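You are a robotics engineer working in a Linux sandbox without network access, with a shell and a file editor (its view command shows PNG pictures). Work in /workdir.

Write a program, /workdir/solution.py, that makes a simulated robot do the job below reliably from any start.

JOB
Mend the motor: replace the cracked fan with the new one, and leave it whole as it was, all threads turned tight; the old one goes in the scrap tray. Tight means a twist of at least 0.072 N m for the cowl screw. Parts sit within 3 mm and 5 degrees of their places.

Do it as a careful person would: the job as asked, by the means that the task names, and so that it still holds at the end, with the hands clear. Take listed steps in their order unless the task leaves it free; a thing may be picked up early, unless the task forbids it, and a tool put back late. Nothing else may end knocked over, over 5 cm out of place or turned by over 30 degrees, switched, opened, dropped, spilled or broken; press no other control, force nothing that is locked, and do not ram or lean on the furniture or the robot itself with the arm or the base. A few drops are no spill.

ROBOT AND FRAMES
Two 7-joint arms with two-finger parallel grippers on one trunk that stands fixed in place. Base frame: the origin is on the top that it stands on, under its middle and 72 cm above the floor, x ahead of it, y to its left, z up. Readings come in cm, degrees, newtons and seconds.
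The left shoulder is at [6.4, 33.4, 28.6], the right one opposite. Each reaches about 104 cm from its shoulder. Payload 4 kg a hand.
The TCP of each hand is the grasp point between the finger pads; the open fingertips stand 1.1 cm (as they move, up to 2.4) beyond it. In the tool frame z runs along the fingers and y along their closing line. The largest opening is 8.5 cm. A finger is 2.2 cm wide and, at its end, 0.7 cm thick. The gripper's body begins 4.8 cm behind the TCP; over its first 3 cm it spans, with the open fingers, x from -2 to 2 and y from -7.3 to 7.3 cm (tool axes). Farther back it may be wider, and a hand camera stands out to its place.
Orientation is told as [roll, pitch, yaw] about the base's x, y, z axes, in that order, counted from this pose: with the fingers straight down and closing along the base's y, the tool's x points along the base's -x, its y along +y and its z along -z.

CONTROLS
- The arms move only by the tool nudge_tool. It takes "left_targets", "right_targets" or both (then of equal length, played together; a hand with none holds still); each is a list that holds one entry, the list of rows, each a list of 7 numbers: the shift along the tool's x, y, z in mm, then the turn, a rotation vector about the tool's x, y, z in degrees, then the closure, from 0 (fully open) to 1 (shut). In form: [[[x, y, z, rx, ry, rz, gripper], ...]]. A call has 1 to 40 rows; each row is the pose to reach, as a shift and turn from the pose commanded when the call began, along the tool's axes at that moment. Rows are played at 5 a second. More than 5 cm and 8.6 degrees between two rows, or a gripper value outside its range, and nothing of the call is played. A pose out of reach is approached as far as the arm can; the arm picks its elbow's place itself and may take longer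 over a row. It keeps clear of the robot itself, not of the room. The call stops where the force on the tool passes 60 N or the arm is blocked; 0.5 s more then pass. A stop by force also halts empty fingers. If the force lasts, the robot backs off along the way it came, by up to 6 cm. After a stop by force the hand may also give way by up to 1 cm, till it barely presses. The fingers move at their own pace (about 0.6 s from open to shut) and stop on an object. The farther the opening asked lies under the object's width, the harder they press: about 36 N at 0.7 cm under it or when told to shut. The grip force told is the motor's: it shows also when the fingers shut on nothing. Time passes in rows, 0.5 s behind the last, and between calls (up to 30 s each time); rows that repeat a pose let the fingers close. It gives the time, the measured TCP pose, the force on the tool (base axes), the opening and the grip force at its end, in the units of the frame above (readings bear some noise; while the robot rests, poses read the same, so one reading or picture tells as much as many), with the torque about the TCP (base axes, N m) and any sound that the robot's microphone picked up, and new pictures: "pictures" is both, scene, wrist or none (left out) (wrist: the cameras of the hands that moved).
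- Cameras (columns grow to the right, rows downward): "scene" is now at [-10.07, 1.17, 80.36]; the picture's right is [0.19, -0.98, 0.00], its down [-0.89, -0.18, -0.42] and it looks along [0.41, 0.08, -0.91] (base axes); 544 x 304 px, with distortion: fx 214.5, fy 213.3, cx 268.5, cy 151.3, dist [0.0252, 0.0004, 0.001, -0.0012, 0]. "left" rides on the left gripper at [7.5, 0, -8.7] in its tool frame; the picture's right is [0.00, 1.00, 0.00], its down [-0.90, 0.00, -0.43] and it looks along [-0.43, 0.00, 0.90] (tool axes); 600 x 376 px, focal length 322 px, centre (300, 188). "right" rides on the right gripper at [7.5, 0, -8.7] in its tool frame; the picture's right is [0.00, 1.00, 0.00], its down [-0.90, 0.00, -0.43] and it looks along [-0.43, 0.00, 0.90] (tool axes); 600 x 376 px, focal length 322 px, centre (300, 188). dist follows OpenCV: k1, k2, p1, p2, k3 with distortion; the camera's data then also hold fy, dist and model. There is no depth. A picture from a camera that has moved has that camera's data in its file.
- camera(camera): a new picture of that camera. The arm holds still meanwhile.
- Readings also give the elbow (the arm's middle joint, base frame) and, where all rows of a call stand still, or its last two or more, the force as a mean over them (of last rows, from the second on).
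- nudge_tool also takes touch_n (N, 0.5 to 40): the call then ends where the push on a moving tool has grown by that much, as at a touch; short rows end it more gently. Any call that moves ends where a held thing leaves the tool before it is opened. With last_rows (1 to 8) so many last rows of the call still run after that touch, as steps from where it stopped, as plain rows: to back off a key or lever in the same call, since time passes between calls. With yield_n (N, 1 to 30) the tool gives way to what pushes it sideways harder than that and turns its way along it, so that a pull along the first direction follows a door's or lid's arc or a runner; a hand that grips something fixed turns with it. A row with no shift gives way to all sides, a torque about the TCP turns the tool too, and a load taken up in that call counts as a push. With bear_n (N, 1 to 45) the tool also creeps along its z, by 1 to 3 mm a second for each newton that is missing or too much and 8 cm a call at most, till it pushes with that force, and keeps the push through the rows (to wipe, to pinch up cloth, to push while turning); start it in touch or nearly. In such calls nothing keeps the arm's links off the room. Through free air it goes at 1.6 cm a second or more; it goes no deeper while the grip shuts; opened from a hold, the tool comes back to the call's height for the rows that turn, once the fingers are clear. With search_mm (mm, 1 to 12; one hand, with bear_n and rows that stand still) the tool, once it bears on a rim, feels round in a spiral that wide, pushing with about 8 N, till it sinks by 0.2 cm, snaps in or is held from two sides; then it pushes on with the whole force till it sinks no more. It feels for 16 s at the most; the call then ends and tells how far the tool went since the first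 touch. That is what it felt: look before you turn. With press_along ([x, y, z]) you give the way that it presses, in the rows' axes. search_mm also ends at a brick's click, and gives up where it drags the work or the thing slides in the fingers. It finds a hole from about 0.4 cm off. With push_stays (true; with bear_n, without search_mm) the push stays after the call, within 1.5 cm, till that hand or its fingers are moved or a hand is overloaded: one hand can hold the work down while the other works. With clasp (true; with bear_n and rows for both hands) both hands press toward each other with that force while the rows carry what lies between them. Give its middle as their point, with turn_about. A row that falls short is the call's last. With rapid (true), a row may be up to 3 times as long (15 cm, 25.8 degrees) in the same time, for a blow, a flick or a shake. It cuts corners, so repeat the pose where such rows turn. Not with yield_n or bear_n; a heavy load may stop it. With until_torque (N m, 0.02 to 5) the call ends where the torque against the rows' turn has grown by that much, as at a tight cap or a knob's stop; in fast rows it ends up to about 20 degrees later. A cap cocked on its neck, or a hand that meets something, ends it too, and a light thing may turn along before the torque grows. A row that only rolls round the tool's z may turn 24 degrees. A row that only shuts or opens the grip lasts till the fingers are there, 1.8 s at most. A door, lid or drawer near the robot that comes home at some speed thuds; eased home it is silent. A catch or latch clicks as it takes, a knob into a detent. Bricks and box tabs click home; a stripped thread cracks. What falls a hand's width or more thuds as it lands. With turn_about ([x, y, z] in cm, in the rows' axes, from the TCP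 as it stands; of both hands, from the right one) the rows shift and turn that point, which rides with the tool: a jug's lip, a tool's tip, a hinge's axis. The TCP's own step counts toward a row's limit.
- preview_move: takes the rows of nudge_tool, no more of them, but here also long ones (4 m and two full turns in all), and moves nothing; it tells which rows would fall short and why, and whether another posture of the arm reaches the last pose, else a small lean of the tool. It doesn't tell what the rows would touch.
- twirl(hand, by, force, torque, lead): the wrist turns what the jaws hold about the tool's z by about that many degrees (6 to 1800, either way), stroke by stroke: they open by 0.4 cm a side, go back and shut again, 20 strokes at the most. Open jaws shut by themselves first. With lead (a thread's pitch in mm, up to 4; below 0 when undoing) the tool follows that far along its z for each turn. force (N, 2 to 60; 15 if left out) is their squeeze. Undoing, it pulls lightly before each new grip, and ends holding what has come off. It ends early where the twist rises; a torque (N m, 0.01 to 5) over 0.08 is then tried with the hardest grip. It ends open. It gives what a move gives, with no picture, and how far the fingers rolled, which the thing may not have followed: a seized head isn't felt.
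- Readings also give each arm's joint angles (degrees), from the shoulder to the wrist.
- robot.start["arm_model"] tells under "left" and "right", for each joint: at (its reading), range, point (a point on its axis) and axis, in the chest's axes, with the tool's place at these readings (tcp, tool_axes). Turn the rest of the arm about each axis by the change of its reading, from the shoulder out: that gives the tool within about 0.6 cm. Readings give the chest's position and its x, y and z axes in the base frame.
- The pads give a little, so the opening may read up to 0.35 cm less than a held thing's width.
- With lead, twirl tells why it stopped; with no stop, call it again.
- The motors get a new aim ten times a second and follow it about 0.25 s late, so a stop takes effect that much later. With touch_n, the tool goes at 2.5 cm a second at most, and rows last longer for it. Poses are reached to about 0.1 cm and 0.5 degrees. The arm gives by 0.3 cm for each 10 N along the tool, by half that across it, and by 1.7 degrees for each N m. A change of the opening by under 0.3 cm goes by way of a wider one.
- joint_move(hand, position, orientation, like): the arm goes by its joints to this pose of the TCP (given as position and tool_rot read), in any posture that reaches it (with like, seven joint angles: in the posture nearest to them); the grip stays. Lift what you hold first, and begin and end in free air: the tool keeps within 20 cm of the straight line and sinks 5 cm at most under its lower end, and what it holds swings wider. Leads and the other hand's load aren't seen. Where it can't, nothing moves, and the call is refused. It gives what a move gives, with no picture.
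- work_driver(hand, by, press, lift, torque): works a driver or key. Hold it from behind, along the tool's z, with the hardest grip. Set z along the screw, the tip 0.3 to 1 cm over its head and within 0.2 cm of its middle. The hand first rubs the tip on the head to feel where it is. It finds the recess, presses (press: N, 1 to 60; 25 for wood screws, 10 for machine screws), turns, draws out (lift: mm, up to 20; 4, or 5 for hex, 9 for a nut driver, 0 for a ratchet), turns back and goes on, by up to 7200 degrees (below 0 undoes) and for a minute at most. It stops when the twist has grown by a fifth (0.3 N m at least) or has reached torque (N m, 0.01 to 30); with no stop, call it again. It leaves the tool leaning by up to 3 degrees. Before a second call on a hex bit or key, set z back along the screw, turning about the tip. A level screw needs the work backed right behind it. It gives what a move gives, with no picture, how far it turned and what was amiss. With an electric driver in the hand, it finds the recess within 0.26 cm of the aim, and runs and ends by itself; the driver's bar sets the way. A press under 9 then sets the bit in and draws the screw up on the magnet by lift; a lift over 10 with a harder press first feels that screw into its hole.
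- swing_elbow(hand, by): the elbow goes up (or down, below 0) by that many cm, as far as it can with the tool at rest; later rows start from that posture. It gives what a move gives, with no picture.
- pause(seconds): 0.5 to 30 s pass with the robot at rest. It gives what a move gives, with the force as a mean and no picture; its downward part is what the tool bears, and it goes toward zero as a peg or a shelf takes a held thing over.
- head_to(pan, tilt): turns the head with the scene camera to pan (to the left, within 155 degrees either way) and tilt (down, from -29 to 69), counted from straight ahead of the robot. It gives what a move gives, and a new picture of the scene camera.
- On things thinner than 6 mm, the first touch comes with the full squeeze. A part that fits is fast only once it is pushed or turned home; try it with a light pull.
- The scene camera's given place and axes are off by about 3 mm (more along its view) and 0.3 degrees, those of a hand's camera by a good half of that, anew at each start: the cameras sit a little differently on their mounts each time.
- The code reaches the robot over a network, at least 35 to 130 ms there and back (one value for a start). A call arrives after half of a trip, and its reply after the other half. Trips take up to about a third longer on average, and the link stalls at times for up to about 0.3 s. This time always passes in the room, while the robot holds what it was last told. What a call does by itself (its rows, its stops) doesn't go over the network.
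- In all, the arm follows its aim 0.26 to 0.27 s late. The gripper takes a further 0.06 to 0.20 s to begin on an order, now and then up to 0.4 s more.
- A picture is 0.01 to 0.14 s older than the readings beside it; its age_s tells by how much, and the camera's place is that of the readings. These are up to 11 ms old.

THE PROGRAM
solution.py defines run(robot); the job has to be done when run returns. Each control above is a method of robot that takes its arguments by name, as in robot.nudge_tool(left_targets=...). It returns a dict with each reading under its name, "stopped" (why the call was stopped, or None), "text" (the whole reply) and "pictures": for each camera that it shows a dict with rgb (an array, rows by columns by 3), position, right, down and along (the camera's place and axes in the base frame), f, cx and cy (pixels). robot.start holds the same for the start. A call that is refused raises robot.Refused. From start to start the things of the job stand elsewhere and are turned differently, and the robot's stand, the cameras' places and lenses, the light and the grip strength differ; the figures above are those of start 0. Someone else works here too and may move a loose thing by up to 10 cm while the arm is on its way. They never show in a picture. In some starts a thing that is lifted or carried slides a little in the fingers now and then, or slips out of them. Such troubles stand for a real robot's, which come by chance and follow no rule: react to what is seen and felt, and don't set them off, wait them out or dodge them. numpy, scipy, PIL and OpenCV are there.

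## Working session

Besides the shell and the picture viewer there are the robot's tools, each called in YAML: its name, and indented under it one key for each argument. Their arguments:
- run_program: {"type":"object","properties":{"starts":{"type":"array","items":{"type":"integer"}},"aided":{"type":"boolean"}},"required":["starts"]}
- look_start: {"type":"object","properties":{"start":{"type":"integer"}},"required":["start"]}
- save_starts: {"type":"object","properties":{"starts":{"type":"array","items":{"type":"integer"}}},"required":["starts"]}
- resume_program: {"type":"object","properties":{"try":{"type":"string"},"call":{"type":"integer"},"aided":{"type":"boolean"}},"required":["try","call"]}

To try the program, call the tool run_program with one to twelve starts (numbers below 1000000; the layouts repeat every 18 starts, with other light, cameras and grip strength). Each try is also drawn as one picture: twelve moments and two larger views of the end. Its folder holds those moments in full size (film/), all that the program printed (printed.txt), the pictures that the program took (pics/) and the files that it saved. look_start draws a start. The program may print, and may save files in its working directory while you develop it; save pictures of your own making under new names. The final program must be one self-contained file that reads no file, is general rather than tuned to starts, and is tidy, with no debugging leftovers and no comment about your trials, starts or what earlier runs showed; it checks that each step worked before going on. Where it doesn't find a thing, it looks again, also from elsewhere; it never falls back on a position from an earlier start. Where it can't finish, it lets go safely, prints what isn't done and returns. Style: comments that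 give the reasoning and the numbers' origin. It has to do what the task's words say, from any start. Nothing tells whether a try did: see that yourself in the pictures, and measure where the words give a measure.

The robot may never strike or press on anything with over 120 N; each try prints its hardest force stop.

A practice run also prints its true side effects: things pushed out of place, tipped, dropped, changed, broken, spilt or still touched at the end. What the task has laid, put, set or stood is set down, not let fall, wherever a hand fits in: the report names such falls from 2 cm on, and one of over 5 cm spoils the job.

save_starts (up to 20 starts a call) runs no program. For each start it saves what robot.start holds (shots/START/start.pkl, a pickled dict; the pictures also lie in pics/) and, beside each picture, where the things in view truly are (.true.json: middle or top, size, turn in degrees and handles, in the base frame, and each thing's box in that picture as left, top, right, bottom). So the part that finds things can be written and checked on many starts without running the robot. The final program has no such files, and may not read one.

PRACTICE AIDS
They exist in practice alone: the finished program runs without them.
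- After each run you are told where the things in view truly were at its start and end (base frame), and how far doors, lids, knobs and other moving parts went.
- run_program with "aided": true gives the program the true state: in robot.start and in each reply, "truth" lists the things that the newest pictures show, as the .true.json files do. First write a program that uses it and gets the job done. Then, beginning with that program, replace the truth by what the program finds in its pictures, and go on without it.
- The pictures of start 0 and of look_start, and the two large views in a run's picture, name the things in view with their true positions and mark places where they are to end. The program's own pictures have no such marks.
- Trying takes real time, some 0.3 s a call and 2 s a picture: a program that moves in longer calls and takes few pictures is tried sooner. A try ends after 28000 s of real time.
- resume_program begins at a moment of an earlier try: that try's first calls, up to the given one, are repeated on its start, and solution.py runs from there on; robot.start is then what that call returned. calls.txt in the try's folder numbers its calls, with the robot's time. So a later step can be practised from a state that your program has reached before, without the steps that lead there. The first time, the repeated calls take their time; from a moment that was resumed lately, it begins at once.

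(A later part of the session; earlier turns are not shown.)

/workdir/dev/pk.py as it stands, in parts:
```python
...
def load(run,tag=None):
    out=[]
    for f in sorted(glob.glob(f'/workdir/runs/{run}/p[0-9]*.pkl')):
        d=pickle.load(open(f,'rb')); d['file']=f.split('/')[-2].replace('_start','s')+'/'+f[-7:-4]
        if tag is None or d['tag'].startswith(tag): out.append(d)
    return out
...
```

View /workdir/v/a.png

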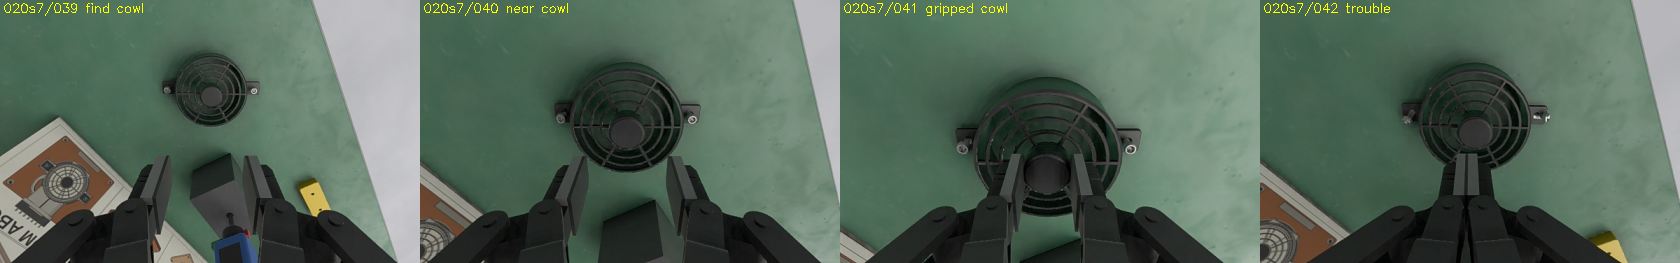

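```bash
cd /workdir && ls && wc -l src/* dev/*.py && cat src/a_geometry.py src/b_picture.py
```

```text
dev
pics
runs
shots
solution.py
src
start0
v
   87 src/a_geometry.py
  122 src/b_picture.py
  189 src/d_arm.py
  299 src/e_job.py
   12 dev/crop.py
   17 dev/geo.py
   41 dev/kin.py
  104 dev/lib0.py
   30 dev/m1.py
   13 dev/m2.py
    8 dev/m3.py
   18 dev/pk.py
   13 dev/sheet.py
   64 dev/stub.py
 1017 total
import cv2
import numpy as np
from scipy.optimize import least_squares
from scipy.spatial.transform import Rotation

# ------------------------------------------------------------------------------------ geometry

UP = np.array([0.0, 0.0, 1.0])


class Trouble(Exception):
    """A step that can't be made to work."""


class Slipped(Exception):
    """What the hand carried has left the fingers."""


def wrap(angle, period=360.0):
    return (angle + period / 2) % period - period / 2


def direction(angle):
    return np.array([np.cos(np.radians(angle)), np.sin(np.radians(angle)), 0.0])


def angle_of(vector):
    return np.degrees(np.arctan2(vector[..., 1], vector[..., 0]))


def apart(a, b):
    """Distance as seen from above."""
    return np.linalg.norm(np.asarray(a)[..., :2] - np.asarray(b)[..., :2], axis=-1)


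def rotation(vector):
    return Rotation.from_rotvec(vector, degrees=True).as_matrix()


def rotation_vector(matrix):
    return Rotation.from_matrix(matrix).as_rotvec(degrees=True)


class Pose:
    """A frame: its origin p, and its axes as the columns of R."""

    def __init__(self, p=(0, 0, 0), R=np.eye(3)):
        self.p, self.R = np.array(p, float), np.array(R, float)

    def __call__(self, points):
        return np.asarray(points, float) @ self.R.T + self.p

    def __matmul__(self, other):
        return Pose(self(other.p), self.R @ other.R)

    def inverse(self):
        return Pose(-self.R.T @ self.p, self.R.T)

    def shifted(self, by):
        return Pose(self.p + by, self.R)

    def changed(self, by):
        """Shifted by by[:3] along its own axes and turned by by[3:] about them."""
        return self @ Pose(by[:3], rotation(by[3:]))

    @property
    def lean(self):
        """Rotation vector that tips the vertical onto the z axis, be that up or down."""
        axis = np.cross(UP, self.R[:, 2] * np.sign(self.R[2, 2]))
        size = np.linalg.norm(axis)
        return axis * np.degrees(np.arcsin(min(size, 1))) / max(size, 1e-9)

    @property
    def heading(self):
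        """Where the x axis points once the lean is taken out. A hand's camera is on that side."""
        return angle_of(rotation(-self.lean) @ self.R[:, 0])


def standing(p, heading):
    """Frame of a thing that stands upright."""
    return Pose(p, rotation(UP * heading))


def hanging(p, heading, lean=(0, 0, 0)):
    """Frame of a hand with its fingers down."""
    return Pose(p, rotation(lean) @ rotation(UP * heading) @ np.diag([1.0, -1.0, -1.0]))


# ------------------------------------------------------------------------------------ pictures

# Colours are told apart in the plane of log(R/G) and log(B/G), where light and shade drop out
# and a camera's cast is a shift by 0.1 at most: hue range in degrees, least distance from grey.
HUES = {'green': (185, 232, 0.2), 'blue': (100, 152, 0.35), 'red': (-18, 14, 0.5),
        'orange': (-62, -22, 0.4)}


class Picture:
    """A picture with its camera's place. For a hand camera, that is put right by the error of
    its mount, as far as the arm knows it by now."""

    def __init__(self, data, arm=None):
        self.arm = arm
        self.rgb = data['rgb'].astype(np.float32)
        self.given = Pose(data['position'], np.array([data['right'], data['down'], data['along']]).T)
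        self.focal = np.array([data['f'], data.get('fy', data['f'])])
        self.centre = np.array([data['cx'], data['cy']])
        self.dist = np.array(data.get('dist', np.zeros(5)), float)
        red, green, blue = np.moveaxis(cv2.GaussianBlur(self.rgb, (0, 0), 0.7) + 4, 2, 0)
        a, b = np.log(red / green), np.log(blue / green)
        hue, strength = np.degrees(np.arctan2(b, a)), np.hypot(a, b)
        self.masks = {name: ((hue - low) % 360 < high - low) & (strength > least)
                      for name, (low, high, least) in HUES.items()}
        # Black and white are judged against the bench, which takes the exposure out.
        bench = self.masks['green']
        self.level = np.median(green[bench] if bench.sum() > 2000 else green)
        self.masks['white'] = (strength < 0.25) & (red > 1.05 * self.level)
        self.masks['black'] = (strength < 0.25) & (green < 0.7 * self.level)

    @property
    def camera(self):
        return self.given.changed(self.arm.mount) if self.arm else self.given

    def project(self, points, camera=None):
        """Pixels of points; those behind or far beside the camera come out far off the picture."""
        local = (camera or self.camera).inverse()(points)
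        x, y = np.moveaxis(local[..., :2] / np.maximum(local[..., 2:], 1e-3), -1, 0)
        r2 = np.minimum(x * x + y * y, 3.0)
        k1, k2, p1, p2, k3 = self.dist
        scale = 1 + r2 * (k1 + r2 * (k2 + r2 * k3))
        bent = np.stack([x * scale + 2 * p1 * x * y + p2 * (r2 + 2 * x * x),
                         y * scale + 2 * p2 * x * y + p1 * (r2 + 2 * y * y)], -1)
        return np.where(r2[..., None] < 3.0, bent * self.focal + self.centre, -1e4)

    def sees(self, pixels, margin=2):
        """Whether pixels lie in the picture and are not behind the hand's own fingers, which
        come in from below and may be anywhere between wide open and shut."""
        rows, columns = self.rgb.shape[:2]
        x, y = pixels[..., 0], pixels[..., 1]
        inside = (x >= margin) & (x < columns - margin) & (y >= margin) & (y < rows - margin)
        return inside & (y < 0.56 * rows) if self.arm else inside

    def shows(self, colour, pixels):
        mask = self.masks[colour]
        x = np.clip(np.rint(pixels[..., 0]).astype(int), 0, mask.shape[1] - 1)
        y = np.clip(np.rint(pixels[..., 1]).astype(int), 0, mask.shape[0] - 1)
        return mask[y, x]


TRAY_HEIGHT = 4.0


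class Bench:
    """Map of the bench in 1 cm cells: where it is bare, and how high things stand on it."""

    UNKNOWN_HEIGHT = 27.0       # as high as the tallest thing here, the standing leaflet

    def __init__(self):
        x, y = np.meshgrid(np.arange(-60.0, 111), np.arange(-105.0, 106), indexing='ij')
        self.cells = np.stack([x, y, 0 * x], -1)
        self.bare = np.zeros(x.shape, bool)
        self.red = np.zeros(x.shape, bool)      # only the tray is red
        self.steepness = np.zeros(x.shape)
        self.things = {}        # name: (place, radius, height) of what has been recognised

    def add(self, picture):
        """The steepest view of a cell decides, as it is the least hidden and can't look in under
        anything. Older views count for a little less, as things may be moved."""
        pixels = picture.project(self.cells)
        rays = self.cells - picture.camera.p
        steepness = -rays[..., 2] / np.linalg.norm(rays, axis=-1)
        # The scene camera has the arms in its way, so it only fills in.
        steepness *= 1.0 if picture.arm else 0.6
        bare = picture.shows('green', pixels)
        self.steepness *= 0.995
        better = picture.sees(pixels) & (steepness > self.steepness) & (bare | bool(picture.arm))
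        self.bare[better], self.steepness[better] = bare[better], steepness[better]
        self.red[better] = picture.shows('red', pixels)[better]

    def heights(self):
        """What is not bare counts as tall, unless it is a known thing or lies off the bench."""
        taken = (~self.bare & ~self.red).astype(np.uint8)
        _, labels, stats, _ = cv2.connectedComponentsWithStats(self.bare.astype(np.uint8))
        outline = np.zeros_like(taken)
        if len(stats) > 1:
            largest = (labels == 1 + stats[1:, cv2.CC_STAT_AREA].argmax()).astype(np.uint8)
            cv2.fillConvexPoly(outline, cv2.convexHull(cv2.findNonZero(largest)), 1)
        taken &= cv2.erode(outline, np.ones((7, 7)))
        for place, radius, height in self.things.values():
            taken[apart(self.cells, place) < radius + 0.3 * height] = 0     # with what it hides
        heights = self.UNKNOWN_HEIGHT * cv2.morphologyEx(taken, cv2.MORPH_OPEN, np.ones((5, 5)))
        heights[self.red] = np.maximum(heights[self.red], TRAY_HEIGHT)
        for place, radius, height in self.things.values():
            near = apart(self.cells, place) < radius
            heights[near] = np.maximum(heights[near], height)
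        return heights

    def index(self, points):
        cell = np.rint(np.asarray(points)[..., :2] - self.cells[0, 0, :2]).astype(int)
        return tuple(np.moveaxis(np.clip(cell, 0, np.array(self.bare.shape) - 1), -1, 0))

    def room(self, taken):
        """Each cell's distance from the nearest taken one."""
        return cv2.distanceTransform((~taken).astype(np.uint8), cv2.DIST_L2, cv2.DIST_MASK_PRECISE)

    def top_near(self, points, radius):
        beside = np.zeros_like(self.bare)
        beside[self.index(points)] = True
        return self.heights()[self.room(beside) <= radius].max()
```

```bash
cd /workdir && cat src/d_arm.py src/e_job.py
```

```text
# ---------------------------------------------------------------------------------------- arms

# From arm_model: the wrist lies 31 cm behind the TCP, and links of 42.1 and 31.4 cm with an
# elbow that bends by 2 to 145 degrees keep it 24.3 to 73.5 cm from the shoulder.
HAND_LENGTH, NEAREST, FARTHEST = 31.0, 24.3, 73.5
TOP_HEIGHT = 49.0       # higher up, the wrist can't keep the fingers pointing down
FINGER_DEPTH = 2.4      # the fingertips stand up to this far beyond the TCP
CAMERA_OUT = 10.5       # how far the hand camera sticks out sideways ...
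CAMERA_UP = 6.0         # ... from this far above the TCP on
WIDEST = 8.5
LEVEL_TOOL = np.diag([-1.0, 1.0, -1.0])     # the tool's axes at roll, pitch and yaw 0


class Arm:
    """One arm. It works with the elbow up and the fingers down, so that its posture follows from
    the TCP's place and the hand's heading alone."""

    def __init__(self, job, name):
        self.job, self.robot, self.name = job, job.robot, name
        start = job.robot.start
        model = start['arm_model'][name]
        chest = Pose(start['chest position'], np.array(start['chest axes']).T)
        joints = chest(model['point'])
        self.shoulder = np.array([joints[0, 0], joints[0, 1], joints[1, 2]])
        self.swing_sign = np.sign(model['axis'][0][2])  # +1: joint 1 counts as bearings do
        self.closure = 0.0
        self.load = None        # the kind of part in the fingers ...
        self.grip = None        # ... and its frame in the tool's frame
        self.mount = np.zeros(6)
        self.calibrated = False

    def read(self, what):
        return np.array(self.job.readings[f'{self.name}_{what}'])

    @property
    def pose(self):
        turn = Rotation.from_euler('xyz', self.read('tool_rot'), degrees=True).as_matrix()
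        return Pose(self.read('position'), turn @ LEVEL_TOOL)

    def bearing(self, p):
        return angle_of(np.asarray(p) - self.shoulder)

    def twist(self, pose):
        """The last joint's angle in this pose; it is 0 with the camera away from the shoulder."""
        return wrap(pose.heading - self.bearing(pose.p))

    def slack(self, pose):
        """By how many cm the pose is within reach."""
        span = np.linalg.norm(pose([0, 0, -HAND_LENGTH]) - self.shoulder)
        return min(span - NEAREST, FARTHEST - span)

    def leaning(self, p, heading):
        """The most upright pose at p that is within reach: a lean moves the wrist in or out."""
        axis = direction(self.bearing(p) + 90)
        for tilt in sorted(np.arange(-24.0, 25.0), key=abs):
            pose = hanging(p, heading, axis * tilt)
            if self.slack(pose) >= 1.0:
                return pose
        return hanging(p, heading)

    def nudge(self, rows, **options):
        rows = [[float(x) for x in row] + [self.closure] for row in rows]
        reply = self.job.call('nudge_tool', **{f'{self.name}_targets': [rows]}, **options)
        if self.load and self.read('width') < self.load.width - 1.0:
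            raise Slipped()
        return reply

    def rows_to(self, poses):
        steps = [self.pose.inverse() @ pose for pose in poses]
        return [np.r_[step.p * 10, rotation_vector(step.R)] for step in steps]

    def follow(self, path, stride=4.0, **options):
        """Goes through the poses of path in even rows, with short ones at both ends so that
        nothing jerks. Returns why it was stopped, if it was."""
        path = [self.pose] + list(path)
        steps = [a.inverse() @ b for a, b in zip(path, path[1:])]
        turns = [rotation_vector(step.R) for step in steps]
        # Rows may differ by 5 cm and 8.6 degrees; 7 degrees leave room for the pose's error.
        marks = np.cumsum([0] + [max(np.linalg.norm(step.p) / stride, np.linalg.norm(turn) / 7, 1e-6)
                                 for step, turn in zip(steps, turns)])
        count = int(np.ceil(marks[-1]))
        paces = np.ones(count) if count < 3 else np.r_[0.35, np.ones(count), 0.35]
        poses = []
        for mark in np.cumsum(paces) / paces.sum() * marks[-1]:
            i = min(np.searchsorted(marks, mark) - 1, len(steps) - 1)
            share = (mark - marks[i]) / (marks[i + 1] - marks[i])
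            poses.append(path[i].changed(np.r_[steps[i].p, turns[i]] * share))
        # 24 rows turn by less than half a turn, so a rotation vector can't be taken the other way.
        for part in np.array_split(np.arange(len(poses)), np.ceil(len(poses) / 24)):
            stopped = self.nudge(self.rows_to([poses[i] for i in part]), **options)['stopped']
            if stopped:
                return stopped
        return None

    def move(self, *path, stride=4.0):
        """A move through free air, which has to arrive."""
        stopped = self.follow(path, stride)
        miss = self.pose.inverse() @ path[-1]
        if stopped or np.linalg.norm(miss.p) > 1.5 or np.linalg.norm(rotation_vector(miss.R)) > 5:
            raise Trouble(f'the {self.name} arm did not arrive ({stopped or "out of reach"})')

    def rise(self, by, stride=4.0):
        self.move(self.pose.shifted(UP * by), stride=stride)

    def settle(self, goal, point=(0, 0, 0), within=0.06):
        """Brings a point that rides with the tool to where goal has it. Poses are reached to
        0.1 cm and 0.5 degrees only, but are read far better, so the miss is sent again. Small
        errors of angle are made up for by a shift, as the joints don't follow tiny turns."""
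        for _ in range(6):
            now = self.pose
            miss = goal(point) - now(point)
            if np.linalg.norm(rotation_vector(now.R.T @ goal.R)) > 0.8 or np.linalg.norm(miss) > 1:
                self.follow([goal])
            elif np.linalg.norm(miss * [1, 1, 0.4]) > within:
                self.follow([now.shifted(miss)])
            else:
                break

    def feel(self, shift, newtons, stride=0.2):
        """Goes along shift till something is touched. The last rows back off by themselves, so
        what counts is where the hand was stopped. Returns whether it touched."""
        return bool(self.follow([self.pose.shifted(shift)], stride, touch_n=newtons))

    def bear(self, newtons, rows, roll=0.0, **options):
        """Presses along the tool's z for so many rows, rolling by roll degrees in each."""
        return self.nudge([[0, 0, 0, 0, 0, roll * (i + 1)] for i in range(rows)],
                          bear_n=newtons, **options)

    def open_to(self, width):
        self.load = self.grip = None
        self.closure = 1 - width / WIDEST
        self.nudge([np.zeros(6)] * 2)

    def shut(self):
        self.closure = 1.0
        self.nudge([np.zeros(6)] * 2)
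        return self.read('width')

    def straighten(self):
        """Brings the arm into the plane through its shoulder and hand, with the last joint in the
        middle of its range. Left to itself the arm twists its upper arm and may end at a joint's
        limit. This is done high up, as a move by the joints may sag by 5 cm."""
        now = self.pose
        depth = self.grip.p[2] if self.load else 0
        height = min(max(now.p[2], 40.0 + depth), TOP_HEIGHT)
        bearing = self.bearing(now.p)
        goal = self.leaning(np.r_[now.p[:2], height], bearing)
        self.follow([now.shifted(UP * (height - now.p[2]))])
        turn = Rotation.from_matrix(goal.R @ LEVEL_TOOL).as_euler('xyz', degrees=True)
        self.job.call('joint_move', hand=self.name, position=goal.p.tolist(), orientation=turn.tolist(),
                      like=[float(self.swing_sign * bearing), 5, 0, 85, 0, 90, 0])

    def route(self, start, end):
        """Points from start to end: the straight line, bent round the trunk and the shoulders."""
        line = np.linspace(start, end, int(apart(start, end) / 1.5) + 5)
        for centre, radius in self.job.pillars():
            radius = min(radius, apart(start, centre), apart(end, centre))
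            if apart(line, centre).min() < radius - 0.2:
                inside = np.flatnonzero(apart(line, centre) < radius - 0.1)
                first, last = angle_of(line[[inside[0] - 1, inside[-1] + 1]] - centre)
                # The first joint can't pass straight behind, so round the own shoulder no wrap.
                swing = last - first if centre is self.shoulder else wrap(last - first)
                arc = [centre + radius * direction(first + swing * share)
                       for share in np.linspace(0, 1, int(abs(swing) / 6) + 2)]
                line = np.vstack([line[:inside[0]], arc, line[inside[-1] + 1:]])
        return line

    def travel(self, goal):
        """Up, across at the least height that clears all on the way, and down to goal."""
        line = self.route(self.pose.p, goal.p)
        self.job.make_way(self, line)
        joints = self.read('joint angles')
        if abs(joints[2]) > 70 or abs(joints[6]) > 140 or abs(self.twist(self.pose)) > 150:
            self.straighten()
        now = self.pose
        top = self.job.bench.top_near
        height = max(top(line, 8.0) + FINGER_DEPTH, top(line, CAMERA_OUT + 1.5) - CAMERA_UP)
        if self.load:
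            height = max(height, top(line, self.load.radius + 1.5) + self.grip.p[2] + 0.6)
        height = min(height + 2.0, TOP_HEIGHT)
        path = [now.shifted(UP * max(height - now.p[2], 0))]
        for share, p in zip(np.linspace(0, 1, len(line)), line):
            z = np.interp(share, [0, 1], [path[0].p[2], max(goal.p[2], height)])
            heading = self.bearing(p) + np.interp(share, [0, 1], [self.twist(now), self.twist(goal)])
            pose = hanging([p[0], p[1], z], heading, now.lean + share * (goal.lean - now.lean))
            path.append(pose if self.slack(pose) >= 1.0 else self.leaning(pose.p, heading))
        self.move(*path, goal, stride=3.0 if self.load else 4.5)


# ------------------------------------------------------------------------------------- the job

class Kind:
    def __init__(self, name, width, opening, grip_height, radius, height):
        self.name, self.width, self.opening = name, width, opening
        self.grip_height, self.radius, self.height = grip_height, radius, height


COWL = Kind('cowl', 2.8, 4.6, 6.0, 6.8, 4.6)
OLD_FAN = Kind('cracked fan', 2.4, 4.2, 3.7, 3.7, 2.2)
NEW_FAN = Kind('new fan', 2.4, 4.2, 3.7, 3.7, 2.2)
DRIVER = Kind('driver', 4.2, 6.6, 18.6, 3.2, 21.8)
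COWL_SEAT, FAN_SEAT, SCREW_OUT, SCREW_TOP, LUG_END = 12.4, 12.9, 5.8, 13.2, 6.9


class Job:
    def __init__(self, robot):
        self.robot, self.readings = robot, robot.start
        self.arms = [Arm(self, 'left'), Arm(self, 'right')]
        self.trunk = np.array(robot.start['chest position'])
        self.bench = Bench()
        self.pictures = []
        self.where = {}
        self.making_way = False

    def call(self, control, **arguments):
        reply = getattr(self.robot, control)(**arguments)
        if 'left_position' in reply:
            self.readings = reply
        return reply

    def pillars(self):
        return [(self.trunk, 16.0)] + [(arm.shoulder, 16.0) for arm in self.arms]

    def look(self, arm, tag=''):
        picture = Picture(self.call('camera', camera=arm.name)['pictures'][arm.name], arm)
        if not arm.load:
            self.bench.add(picture)
            self.pictures.append(picture)
        return picture

    def note(self, kind, pose):
        self.where[kind] = pose
        self.bench.things[kind.name] = (pose.p, kind.radius, pose.p[2] + kind.height)

    # Choosing hands and headings.

    def discomfort(self, arm, pose):
        """How awkward a pose is: for the last joint, the reach and the room for the camera."""
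        cost = (arm.twist(pose) / 100) ** 4 + max(0, 2.0 - arm.slack(pose))
        cost += np.linalg.norm(pose.lean) / 8
        lens = pose([CAMERA_OUT - 2, 0, 0])
        for centre, _ in self.pillars():
            cost += max(0, 13.0 - apart(lens, centre)) + max(0, 14.0 - apart(pose.p, centre))
        room = self.bench.room(self.bench.heights() > pose.p[2] + CAMERA_UP - 1)
        return cost + max(0, 7.0 - room[self.bench.index(lens)])

    def easiest(self, arm, p, headings=range(0, 360, 15)):
        return min((arm.leaning(p, heading) for heading in headings),
                   key=lambda pose: self.discomfort(arm, pose))

    def hand_for(self, *places):
        """The arm that is most at ease at all these places of the TCP; the other makes way."""
        def cost(arm):
            total = sum(self.discomfort(arm, self.easiest(arm, p, range(0, 360, 45))) for p in places)
            # Reaching past the trunk brings the forearm close to it.
            for p in places:
                total += max(0, 12.0 - apart(np.linspace(arm.shoulder, p, 30), self.trunk).min())
            return total - 0.6 * arm.calibrated
        return min(self.arms, key=cost)

    def make_way(self, worker, line):
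        """Moves the other arm aside if it is near the worker's way; best to where it is out of
        the way of all the work. It stays clear of the wall behind the bench."""
        idle = self.arms[worker is self.arms[0]]
        if self.making_way:
            return

        def distance(p, places):
            lanes = np.linspace(worker.shoulder, places, 10).reshape(-1, 3)
            return apart(np.linspace(idle.shoulder, p, 7)[3:, None], lanes).min()
        now = idle.pose.p
        if distance(now, line) > 26:
            return
        work = np.vstack([line] + [place for place, _, _ in self.bench.things.values()])
        back = self.back()
        spots = [idle.shoulder + 27 * direction(a) for a in range(-150, 151, 10)]
        spots = [np.r_[p[:2], 42.0] for p in spots
                 if (p - idle.shoulder) @ back < 3 and apart(p, self.trunk) > 22]
        spot = max(spots, key=lambda p: min(distance(p, line), 30) + 0.5 * min(distance(p, work), 34)
                   - 0.03 * apart(p, now))
        if distance(spot, line) > distance(now, line) + 2:
            self.making_way = True
            try:
                idle.travel(hanging(spot, idle.bearing(spot)))
            finally:
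                self.making_way = False

    def back(self):
        """The way from the motor, which stands at the bench's front edge, to its back."""
        across = self.motor.R[:, 1]
        return across * np.sign((self.bench.cells[self.bench.bare].mean(0) - self.motor.p) @ across)

    # Taking and setting down.

    def locate(self, arm, kind):
        p = self.where[kind].p
        arm.travel(self.easiest(arm, p + UP * (kind.grip_height + 16)))
        self.note(kind, self.find(kind, self.look(arm, 'find ' + kind.name), p))

    def take(self, arm, kind, on_motor=False):
        if not on_motor:
            self.locate(arm, kind)
        thing = self.where[kind]
        turns = {COWL: (90, 270), DRIVER: (0, 180)}.get(kind, range(0, 360, 18))
        grasp = self.easiest(arm, thing([0, 0, kind.grip_height]), [thing.heading + t for t in turns])
        above = max(kind.height - kind.grip_height, 0) + 5.0
        arm.closure = 1 - kind.opening / WIDEST
        arm.travel(grasp.shifted(UP * above))
        picture = self.look(arm, 'near ' + kind.name)
        if not on_motor:
            thing = self.find(kind, picture, thing.p)
            grasp = Pose(thing([0, 0, kind.grip_height]), grasp.R)
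        arm.settle(grasp.shifted(UP * above), within=0.1)
        if arm.feel(grasp.p - arm.pose.p, 8.0, 0.5):
            print('touched on way down')
        arm.settle(grasp)
        width = arm.shut()
        if abs(width - kind.width) > 0.4:
            raise Trouble(f'missed the {kind.name}')
        arm.load, arm.grip = kind, arm.pose.inverse() @ thing
        del self.bench.things[kind.name]
        self.look(arm, 'gripped ' + kind.name)
        if arm.feel(UP * 2.0, 12.0, 0.4):
            print('held back')
        arm.rise(8.0 if kind is DRIVER else 3.0, 2.0)
        self.check_grip(arm)

    def check_grip(self, arm):
        arm.grip = self.held(arm, self.look(arm, 'held ' + arm.load.name))

    def holding(self, arm, place, headings):
        """The easiest pose of the hand that puts its load upright at place."""
        poses = [standing(place, heading) @ arm.grip.inverse() for heading in headings]
        return min(poses, key=lambda pose: self.discomfort(arm, pose))

    def set_down(self, arm, place, above=1.5):
        kind = arm.load
        pose = self.easiest(arm, place + UP * arm.grip.p[2])
        pose = pose.shifted(place - pose(arm.grip.p) + UP * kind.radius * np.sin(np.radians(np.linalg.norm(pose.lean))))
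        arm.travel(pose.shifted(UP * above))
        arm.feel(-UP * (above + 1.0), 4.0)
        thing = arm.pose @ arm.grip
        print('set', kind.name, thing.p)
        arm.open_to(kind.opening)
        self.note(kind, standing(np.r_[thing.p[:2], place[2]], thing.heading))
        arm.rise(5.0)
        self.look(arm, 'left ' + kind.name)

    def seat(self, arm, place, headings, above, newtons=4.0):
        kind = arm.load
        pose = self.holding(arm, place, headings)
        heading = (pose @ arm.grip).heading
        arm.travel(pose.shifted(UP * above))
        self.check_grip(arm)
        arm.settle(standing(place + UP * above, heading) @ arm.grip.inverse(), arm.grip.p)
        arm.feel(-UP * (above + 0.6), newtons)
        print('seat', kind.name, (arm.pose @ arm.grip).p - place)
        arm.bear(6.0 if kind is not DRIVER else 2.0, 3)
        print('bear', kind.name, (arm.pose @ arm.grip).p - place)
        self.look(arm, 'seated ' + kind.name)
        arm.open_to(kind.opening)
        self.note(kind, standing(place, heading))
        arm.rise(9.0)
        self.look(arm, 'left ' + kind.name)

    def free_spot(self, arm):
        bench = self.bench
        room = bench.room(~bench.bare)
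        tall = bench.room(bench.heights() > 10)
        reach = apart(bench.cells, arm.shoulder)
        score = np.minimum(room, 9.5) * 4 + np.minimum(tall, 14) - 0.15 * apart(bench.cells, self.motor.p)
        score[(reach < 27) | (reach > 62) | (apart(bench.cells, self.trunk) < 19)] = -1e3
        score[apart(bench.cells, self.arms[arm is self.arms[0]].shoulder) < 24] = -1e3
        best = np.unravel_index(score.argmax(), score.shape)
        print('spot', bench.cells[best], room[best], tall[best])
        return bench.cells[best]

    # The driver.

    def tip_height(self, arm):
        return arm.pose(arm.grip.p)[2]

    def onto_screw(self, arm, side, top):
        head = self.motor([side * SCREW_OUT, 0, top])
        pose = self.holding(arm, head + UP * 0.6, self.motor.heading + np.arange(0, 360, 30))
        heading = (pose @ arm.grip).heading
        arm.travel(pose.shifted(UP * 3.0))
        self.check_grip(arm)
        arm.settle(standing(head + UP * 0.6, heading) @ arm.grip.inverse(), arm.grip.p)
        arm.bear(6.0, 5)
        self.tell(arm, 'set')

    def off_screw(self, arm):
        arm.bear(1.0, 3)
        arm.rise(1.0, 0.25)
        arm.rise(4.0)

    def tell(self, arm, tag):
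        print(tag, self.motor.inverse()(arm.pose(arm.grip.p)), arm.read('contact_force'), arm.read('moment'),
              (self.readings['stopped'] or '')[:70], [l for l in self.readings['text'].split('\n') if 'heard' in l])

    def undo(self, arm, side):
        self.onto_screw(arm, side, SCREW_TOP)
        for rows in (3, 24, 6):
            arm.bear(12.0, rows)
            self.tell(arm, 'undo')
        self.look(arm, 'tip in')
        self.off_screw(arm)

    def tighten(self, arm, side):
        self.onto_screw(arm, side, SCREW_TOP + 0.5)
        arm.bear(12.0, 40, 0.2, until_torque=0.15)
        self.tell(arm, 'drive')
        arm.bear(12.0, 20, 0.2, until_torque=0.15)
        self.tell(arm, 'again')
        self.off_screw(arm)

    def switch(self, arm, end):
        """end: +1 pushes the green end in, -1 the red one."""
        options = []
        for side in (1, -1):
            out = side * self.motor.R[:, 0]
            tip = self.motor.p + out * (LUG_END + 3.2 + 0.8) + UP * 1.8
            options.append((standing(tip, angle_of(-out * end) - 90) @ arm.grip.inverse(), out))
        pose, out = min(options, key=lambda option: self.discomfort(arm, option[0]))
        arm.travel(pose)
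        self.look(arm, 'bar')
        arm.settle(pose, within=0.1)
        arm.feel(-out * 1.9, 9.0)
        self.tell(arm, 'switch')
        arm.move(pose)
        self.check_grip(arm)

    def take_driver(self):
        screws = self.motor([[SCREW_OUT, 0, 32], [-SCREW_OUT, 0, 32]])
        arm = self.hand_for(self.where[DRIVER]([0, 0, DRIVER.grip_height]), *screws)
        self.take(arm, DRIVER)
        self.stand = self.where[DRIVER]
        self.bench.things['stand'] = (self.stand.p, 6.2, 7.0)
        return arm

    def stow_driver(self, arm):
        self.seat(arm, self.stand.p, [self.stand.heading], 7.2, 5.0)

    def run(self):
        self.survey()
        arm = self.take_driver()
        for side in (1, -1):
            self.undo(arm, side)
        self.stow_driver(arm)

        on_motor = self.motor.p + UP * 17
        arm = self.hand_for(on_motor)
        self.note(COWL, self.motor.shifted(UP * COWL_SEAT))
        spot = self.free_spot(arm)
        arm.travel(self.easiest(arm, spot + UP * 26))
        self.look(arm, 'spot')
        spot = self.free_spot(arm)
        self.take(arm, COWL, True)
        self.set_down(arm, spot)

        arm = self.hand_for(on_motor, self.tray.p + UP * 4.1)
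        arm.travel(self.easiest(arm, self.tray.p + UP * 28))
        self.tray = self.find_tray(self.look(arm, 'tray'))
        self.note(OLD_FAN, self.motor.shifted(UP * FAN_SEAT))
        self.take(arm, OLD_FAN, True)
        arm.travel(self.easiest(arm, self.tray.p + UP * 20))
        self.tray = self.find_tray(self.look(arm, 'tray held'))
        self.set_down(arm, self.tray.p + UP * 0.4)

        arm = self.hand_for(on_motor, self.where[NEW_FAN].p + UP * 3.7)
        self.take(arm, NEW_FAN)
        self.seat(arm, self.motor.p + UP * FAN_SEAT, self.motor.heading + np.array([0, 180]), 2.7)

        arm = self.hand_for(on_motor, self.where[COWL].p + UP * 6)
        self.take(arm, COWL)
        self.seat(arm, self.motor.p + UP * COWL_SEAT, self.motor.heading + np.array([0, 180]), 3.8)

        arm = self.take_driver()
        self.switch(arm, 1)
        for side in (1, -1):
            self.tighten(arm, side)
        self.switch(arm, -1)
        self.stow_driver(arm)
        arm.travel(self.easiest(arm, self.motor.p + UP * 31))
        self.look(arm, 'end')
```

```bash
cd /workdir && cat dev/stub.py dev/pk.py; ls runs; ls runs/020_start1 | head -100
```

```text
import pickle, os
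np.set_printoptions(precision=2, suppress=True, linewidth=200)
NAMES = {COWL: 'fan cowl', OLD_FAN: 'cracked fan', NEW_FAN: 'new fan', DRIVER: 'electric cross screwdriver'}
class Aided(Job):
    T = {}; n = 0
    def call(self, control, **a):
        r = Job.call(self, control, **a)
        self.reply = r
        if control == 'joint_move': print('   straightened', a['hand'], r[a['hand'] + '_joint angles'])
        for t in r.get('truth', []): self.T[t['name']] = t
        if 'out of reach' in r.get('text', '') or 'short' in r.get('text', ''):
            print('!!', control, [l[:200] for l in r['text'].split('\n') if 'reach' in l or 'short' in l])
        return r
    def keep(self, cam, tag, arm=None):
        r = self.reply; self.n += 1
        pickle.dump(dict(tag=tag, cam=cam, data=r['pictures'][cam], truth=r.get('truth'), T=dict(self.T),
                         read={k: v for k, v in self.readings.items() if k not in ('pictures', 'truth', 'text')},
                         grip=None if arm is None or arm.grip is None else (arm.grip.p, arm.grip.R)), open('p%03d.pkl' % self.n, 'wb'))
    def look(self, arm, tag=''):
        p = Job.look(self, arm, tag); self.keep(arm.name, tag, arm)
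        print('%3d %3.0fs %s %s q' % (self.n, self.readings['time_s'], arm.name[0], tag), arm.read('joint angles').round().astype(int))
        return p
    def true(self, kind):
        t = self.T[NAMES[kind]]; c = np.array(t['centre'])
        return standing(c - UP * (15.1 if kind is DRIVER else kind.height / 2), t['yaw'])
    def find(self, kind, picture, near):
        if kind is DRIVER:
            d = self.true(kind); return standing(self.motor([27, 7.1, 0.8]), d.heading)
        return self.true(kind)
    def find_tray(self, picture=None):
        t = self.T['scrap tray']; p = np.array(t.get('top', t.get('centre'))) * [1, 1, 0]
        self.bench.things['tray'] = (p, 6, 4.0)
        return standing(p, t['yaw'])
    def held(self, arm, picture):
        g = arm.pose.inverse() @ self.true(arm.load); d = arm.grip.inverse() @ g
        if np.linalg.norm(d.p) > 0.35 or self.T[NAMES[arm.load]]['tilt'] > 1: print('   moved in hand', d.p, self.T[NAMES[arm.load]]['tilt'])
        return arm.grip
    def survey(self):
        for t in self.robot.start['truth']: self.T[t['name']] = t
        self.reply = self.robot.start
        self.bench.add(Picture(self.robot.start['pictures']['scene'])); self.keep('scene', 'start')
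        for pan in (60, -60):
            r = self.call('head_to', pan=pan, tilt=65); self.bench.add(Picture(r['pictures']['scene'])); self.keep('scene', 'pan')
        c = self.true(COWL); self.motor = standing(c.p * [1, 1, 0], c.heading)
        self.bench.things['motor'] = (self.motor.p, 8.0, 17.0)
        self.bench.things['box'] = (self.motor([0, 7, 0]), 5.0, 13.0)
        self.note(DRIVER, standing(self.motor([27, 7.1, 0.8]), c.heading))
        arm = self.hand_for(self.motor.p + UP * 17, self.where[DRIVER].p + UP * 18.6)
        b = arm.bearing(self.motor.p)
        for z, tw in ((45, 0), (45, 120), (31, 120), (31, 0), (31, -120), (45, -120)):
            arm.travel(arm.leaning(self.motor.p + UP * z, b + tw)); self.look(arm, 'motor')
        arm.calibrated = True
        for k in (NEW_FAN,): self.note(k, self.true(k))
        self.tray = self.find_tray()
        h = self.bench.heights(); cv2.imwrite('map.png', np.hstack([self.bench.bare * 255, h * 9]).astype(np.uint8))
def run(robot):
    job = Aided(robot)
    try: job.run()
    except (Trouble, Slipped) as e:
        import traceback; print(traceback.format_exc()[-600:]); print(job.readings['text'][-900:])
        for a in job.arms: job.look(a, 'trouble')
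    h = job.bench.heights(); cv2.imwrite('map2.png', np.hstack([job.bench.bare * 255, h * 9]).astype(np.uint8))
    print(' ' * 2000)
import pickle,glob,sys,cv2,numpy as np
def load(run,tag=None):
    out=[]
    for f in sorted(glob.glob(f'/workdir/runs/{run}/p[0-9]*.pkl')):
        d=pickle.load(open(f,'rb')); d['file']=f.split('/')[-2].replace('_start','s')+'/'+f[-7:-4]
        if tag is None or d['tag'].startswith(tag): out.append(d)
    return out
def sheet(ims,cols,out='/workdir/v/a.png'):
    ims=list(ims)
    while len(ims)%cols: ims.append(ims[0]*0)
    cv2.imwrite(out,np.vstack([np.hstack(ims[i:i+cols]) for i in range(0,len(ims),cols)]))
def bgr(d,g=0.75): return np.ascontiguousarray((255*(d['data']['rgb'][:,:,::-1]/255.)**g).astype(np.uint8))
def label(im,t): cv2.putText(im,t,(3,12),0,0.42,(0,255,255),1); return im
if __name__=='__main__':
    ds=load(sys.argv[1]); sc=float(sys.argv[2]); cols=int(sys.argv[3])
    if len(sys.argv)>4:
        ids=[int(x) for x in sys.argv[4].split(',')]; ds=[d for d in ds if int(d['file'][-3:]) in ids]
    sheet([label(cv2.resize(bgr(d),(int(600*sc),int(376*sc)),interpolation=cv2.INTER_AREA),d['file'][-3:]+' '+d['tag']) for d in ds],cols)
002_start1
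003_start0
004_start0
005_start0
006_start0
007_start0
008_start0
009_start0
010_start0
010_start18
010_start36
010_start54
011_start0
011_start108
011_start126
011_start18
011_start36
011_start54
011_start72
011_start90
012_start0
012_start36
013_start0
014_start0
015_start0
016_start0
017_start0
017_start108
017_start126
017_start18
017_start36
017_start54
017_start72
017_start90
019_start11
019_start14
019_start7
020_start1
020_start10
020_start11
020_start12
020_start2
020_start3
020_start4
020_start7
020_start8
calls.txt
film
film.png
map.png
map2.png
p001.pkl
p002.pkl
p003.pkl
p004.pkl
p005.pkl
p006.pkl
p007.pkl
p008.pkl
p009.pkl
p010.pkl
p011.pkl
p012.pkl
p013.pkl
p014.pkl
p015.pkl
p016.pkl
p017.pkl
p018.pkl
p019.pkl
p020.pkl
p021.pkl
p022.pkl
p023.pkl
p024.pkl
p025.pkl
p026.pkl
p027.pkl
p028.pkl
p029.pkl
p030.pkl
p031.pkl
p032.pkl
p033.pkl
p034.pkl
p035.pkl
p036.pkl
p037.pkl
p038.pkl
p039.pkl
p040.pkl
p041.pkl
p042.pkl
p043.pkl
p044.pkl
p045.pkl
p046.pkl
p047.pkl
p048.pkl
p049.pkl
p050.pkl
p051.pkl
p052.pkl
p053.pkl
p054.pkl
p055.pkl
p056.pkl
p057.pkl
p058.pkl
p059.pkl
pics
printed.txt
solution.py
```

```bash
cd /workdir && python3 dev/pk.py 020_start1 0.5 6 $(seq -s, 1 30) && cp v/a.png v/a1.png && python3 dev/pk.py 020_start1 0.5 6 $(seq -s, 31 59) && cp v/a.png v/a2.png; python3 - <<'E'
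import sys; sys.path.insert(0,'dev')
from pk import *
d=load('020_start1')[3]
for t in d['T'].values(): print(t)
print(d['data'].keys()); print(d['read'].keys())
E
```

```text
{'name': 'new fan', 'centre': [40.1, 57.3, 1.1], 'size': [7.2, 7.2, 2.2], 'yaw': 104.0, 'tilt': 0, 'foot_top_z': [0.0, 2.2]}
{'name': 'fan cowl', 'centre': [26.2, 44.5, 14.7], 'size': [13.4, 9.2, 4.6], 'yaw': -135.0, 'tilt': 0, 'foot_top_z': [12.4, 17.0]}
{'name': 'cowl screw', 'centre': [22.1, 40.4, 12.5], 'size': [0.9, 0.9, 1.4], 'yaw': -135.0, 'tilt': 0, 'foot_top_z': [11.8, 13.2]}
{'name': 'cracked fan', 'centre': [26.2, 44.5, 14.0], 'size': [7.2, 7.2, 2.2], 'yaw': -135.0, 'tilt': 0, 'foot_top_z': [12.9, 15.1]}
{'name': 'scrap tray', 'top': [60.6, 42.3, 0.4], 'size': [11.2, 13.2], 'yaw': 131.0}
{'name': 'leaflet', 'centre': [43.3, 2.2, 13.3], 'size': [42.0, 19.3, 26.5], 'yaw': -146.0, 'tilt': 0, 'foot_top_z': [0.0, 26.5]}
{'name': 'electric cross screwdriver', 'centre': [12.1, 20.4, 15.9], 'size': [4.2, 4.2, 13.4], 'yaw': -135.0, 'tilt': 0, 'foot_top_z': [9.2, 22.6]}
{'name': 'way bar (green end pushed in: it drives in; red: o', 'centre': [12.4, 20.1, 10.8], 'moves': 'slides', 'axis': [-0.71, 0.71, 0.01], 'now': -0.5, 'shut_open': [-0.5, 0.5]}
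dict_keys(['position', 'right', 'down', 'along', 'f', 'cx', 'cy', 'age_s', 'rgb'])
dict_keys(['stopped', 'time_s', 'left_position', 'left_tool_rot', 'left_contact_force', 'left_moment', 'left_width', 'left_grasp_force', 'left_joint angles', 'left_elbow', 'right_position', 'right_tool_rot', 'right_contact_force', 'right_moment', 'right_width', 'right_grasp_force', 'right_joint angles', 'right_elbow', "left joints allow a turn about the tool's z of", 'chest position', 'chest axes', 'head pan, tilt'])
```

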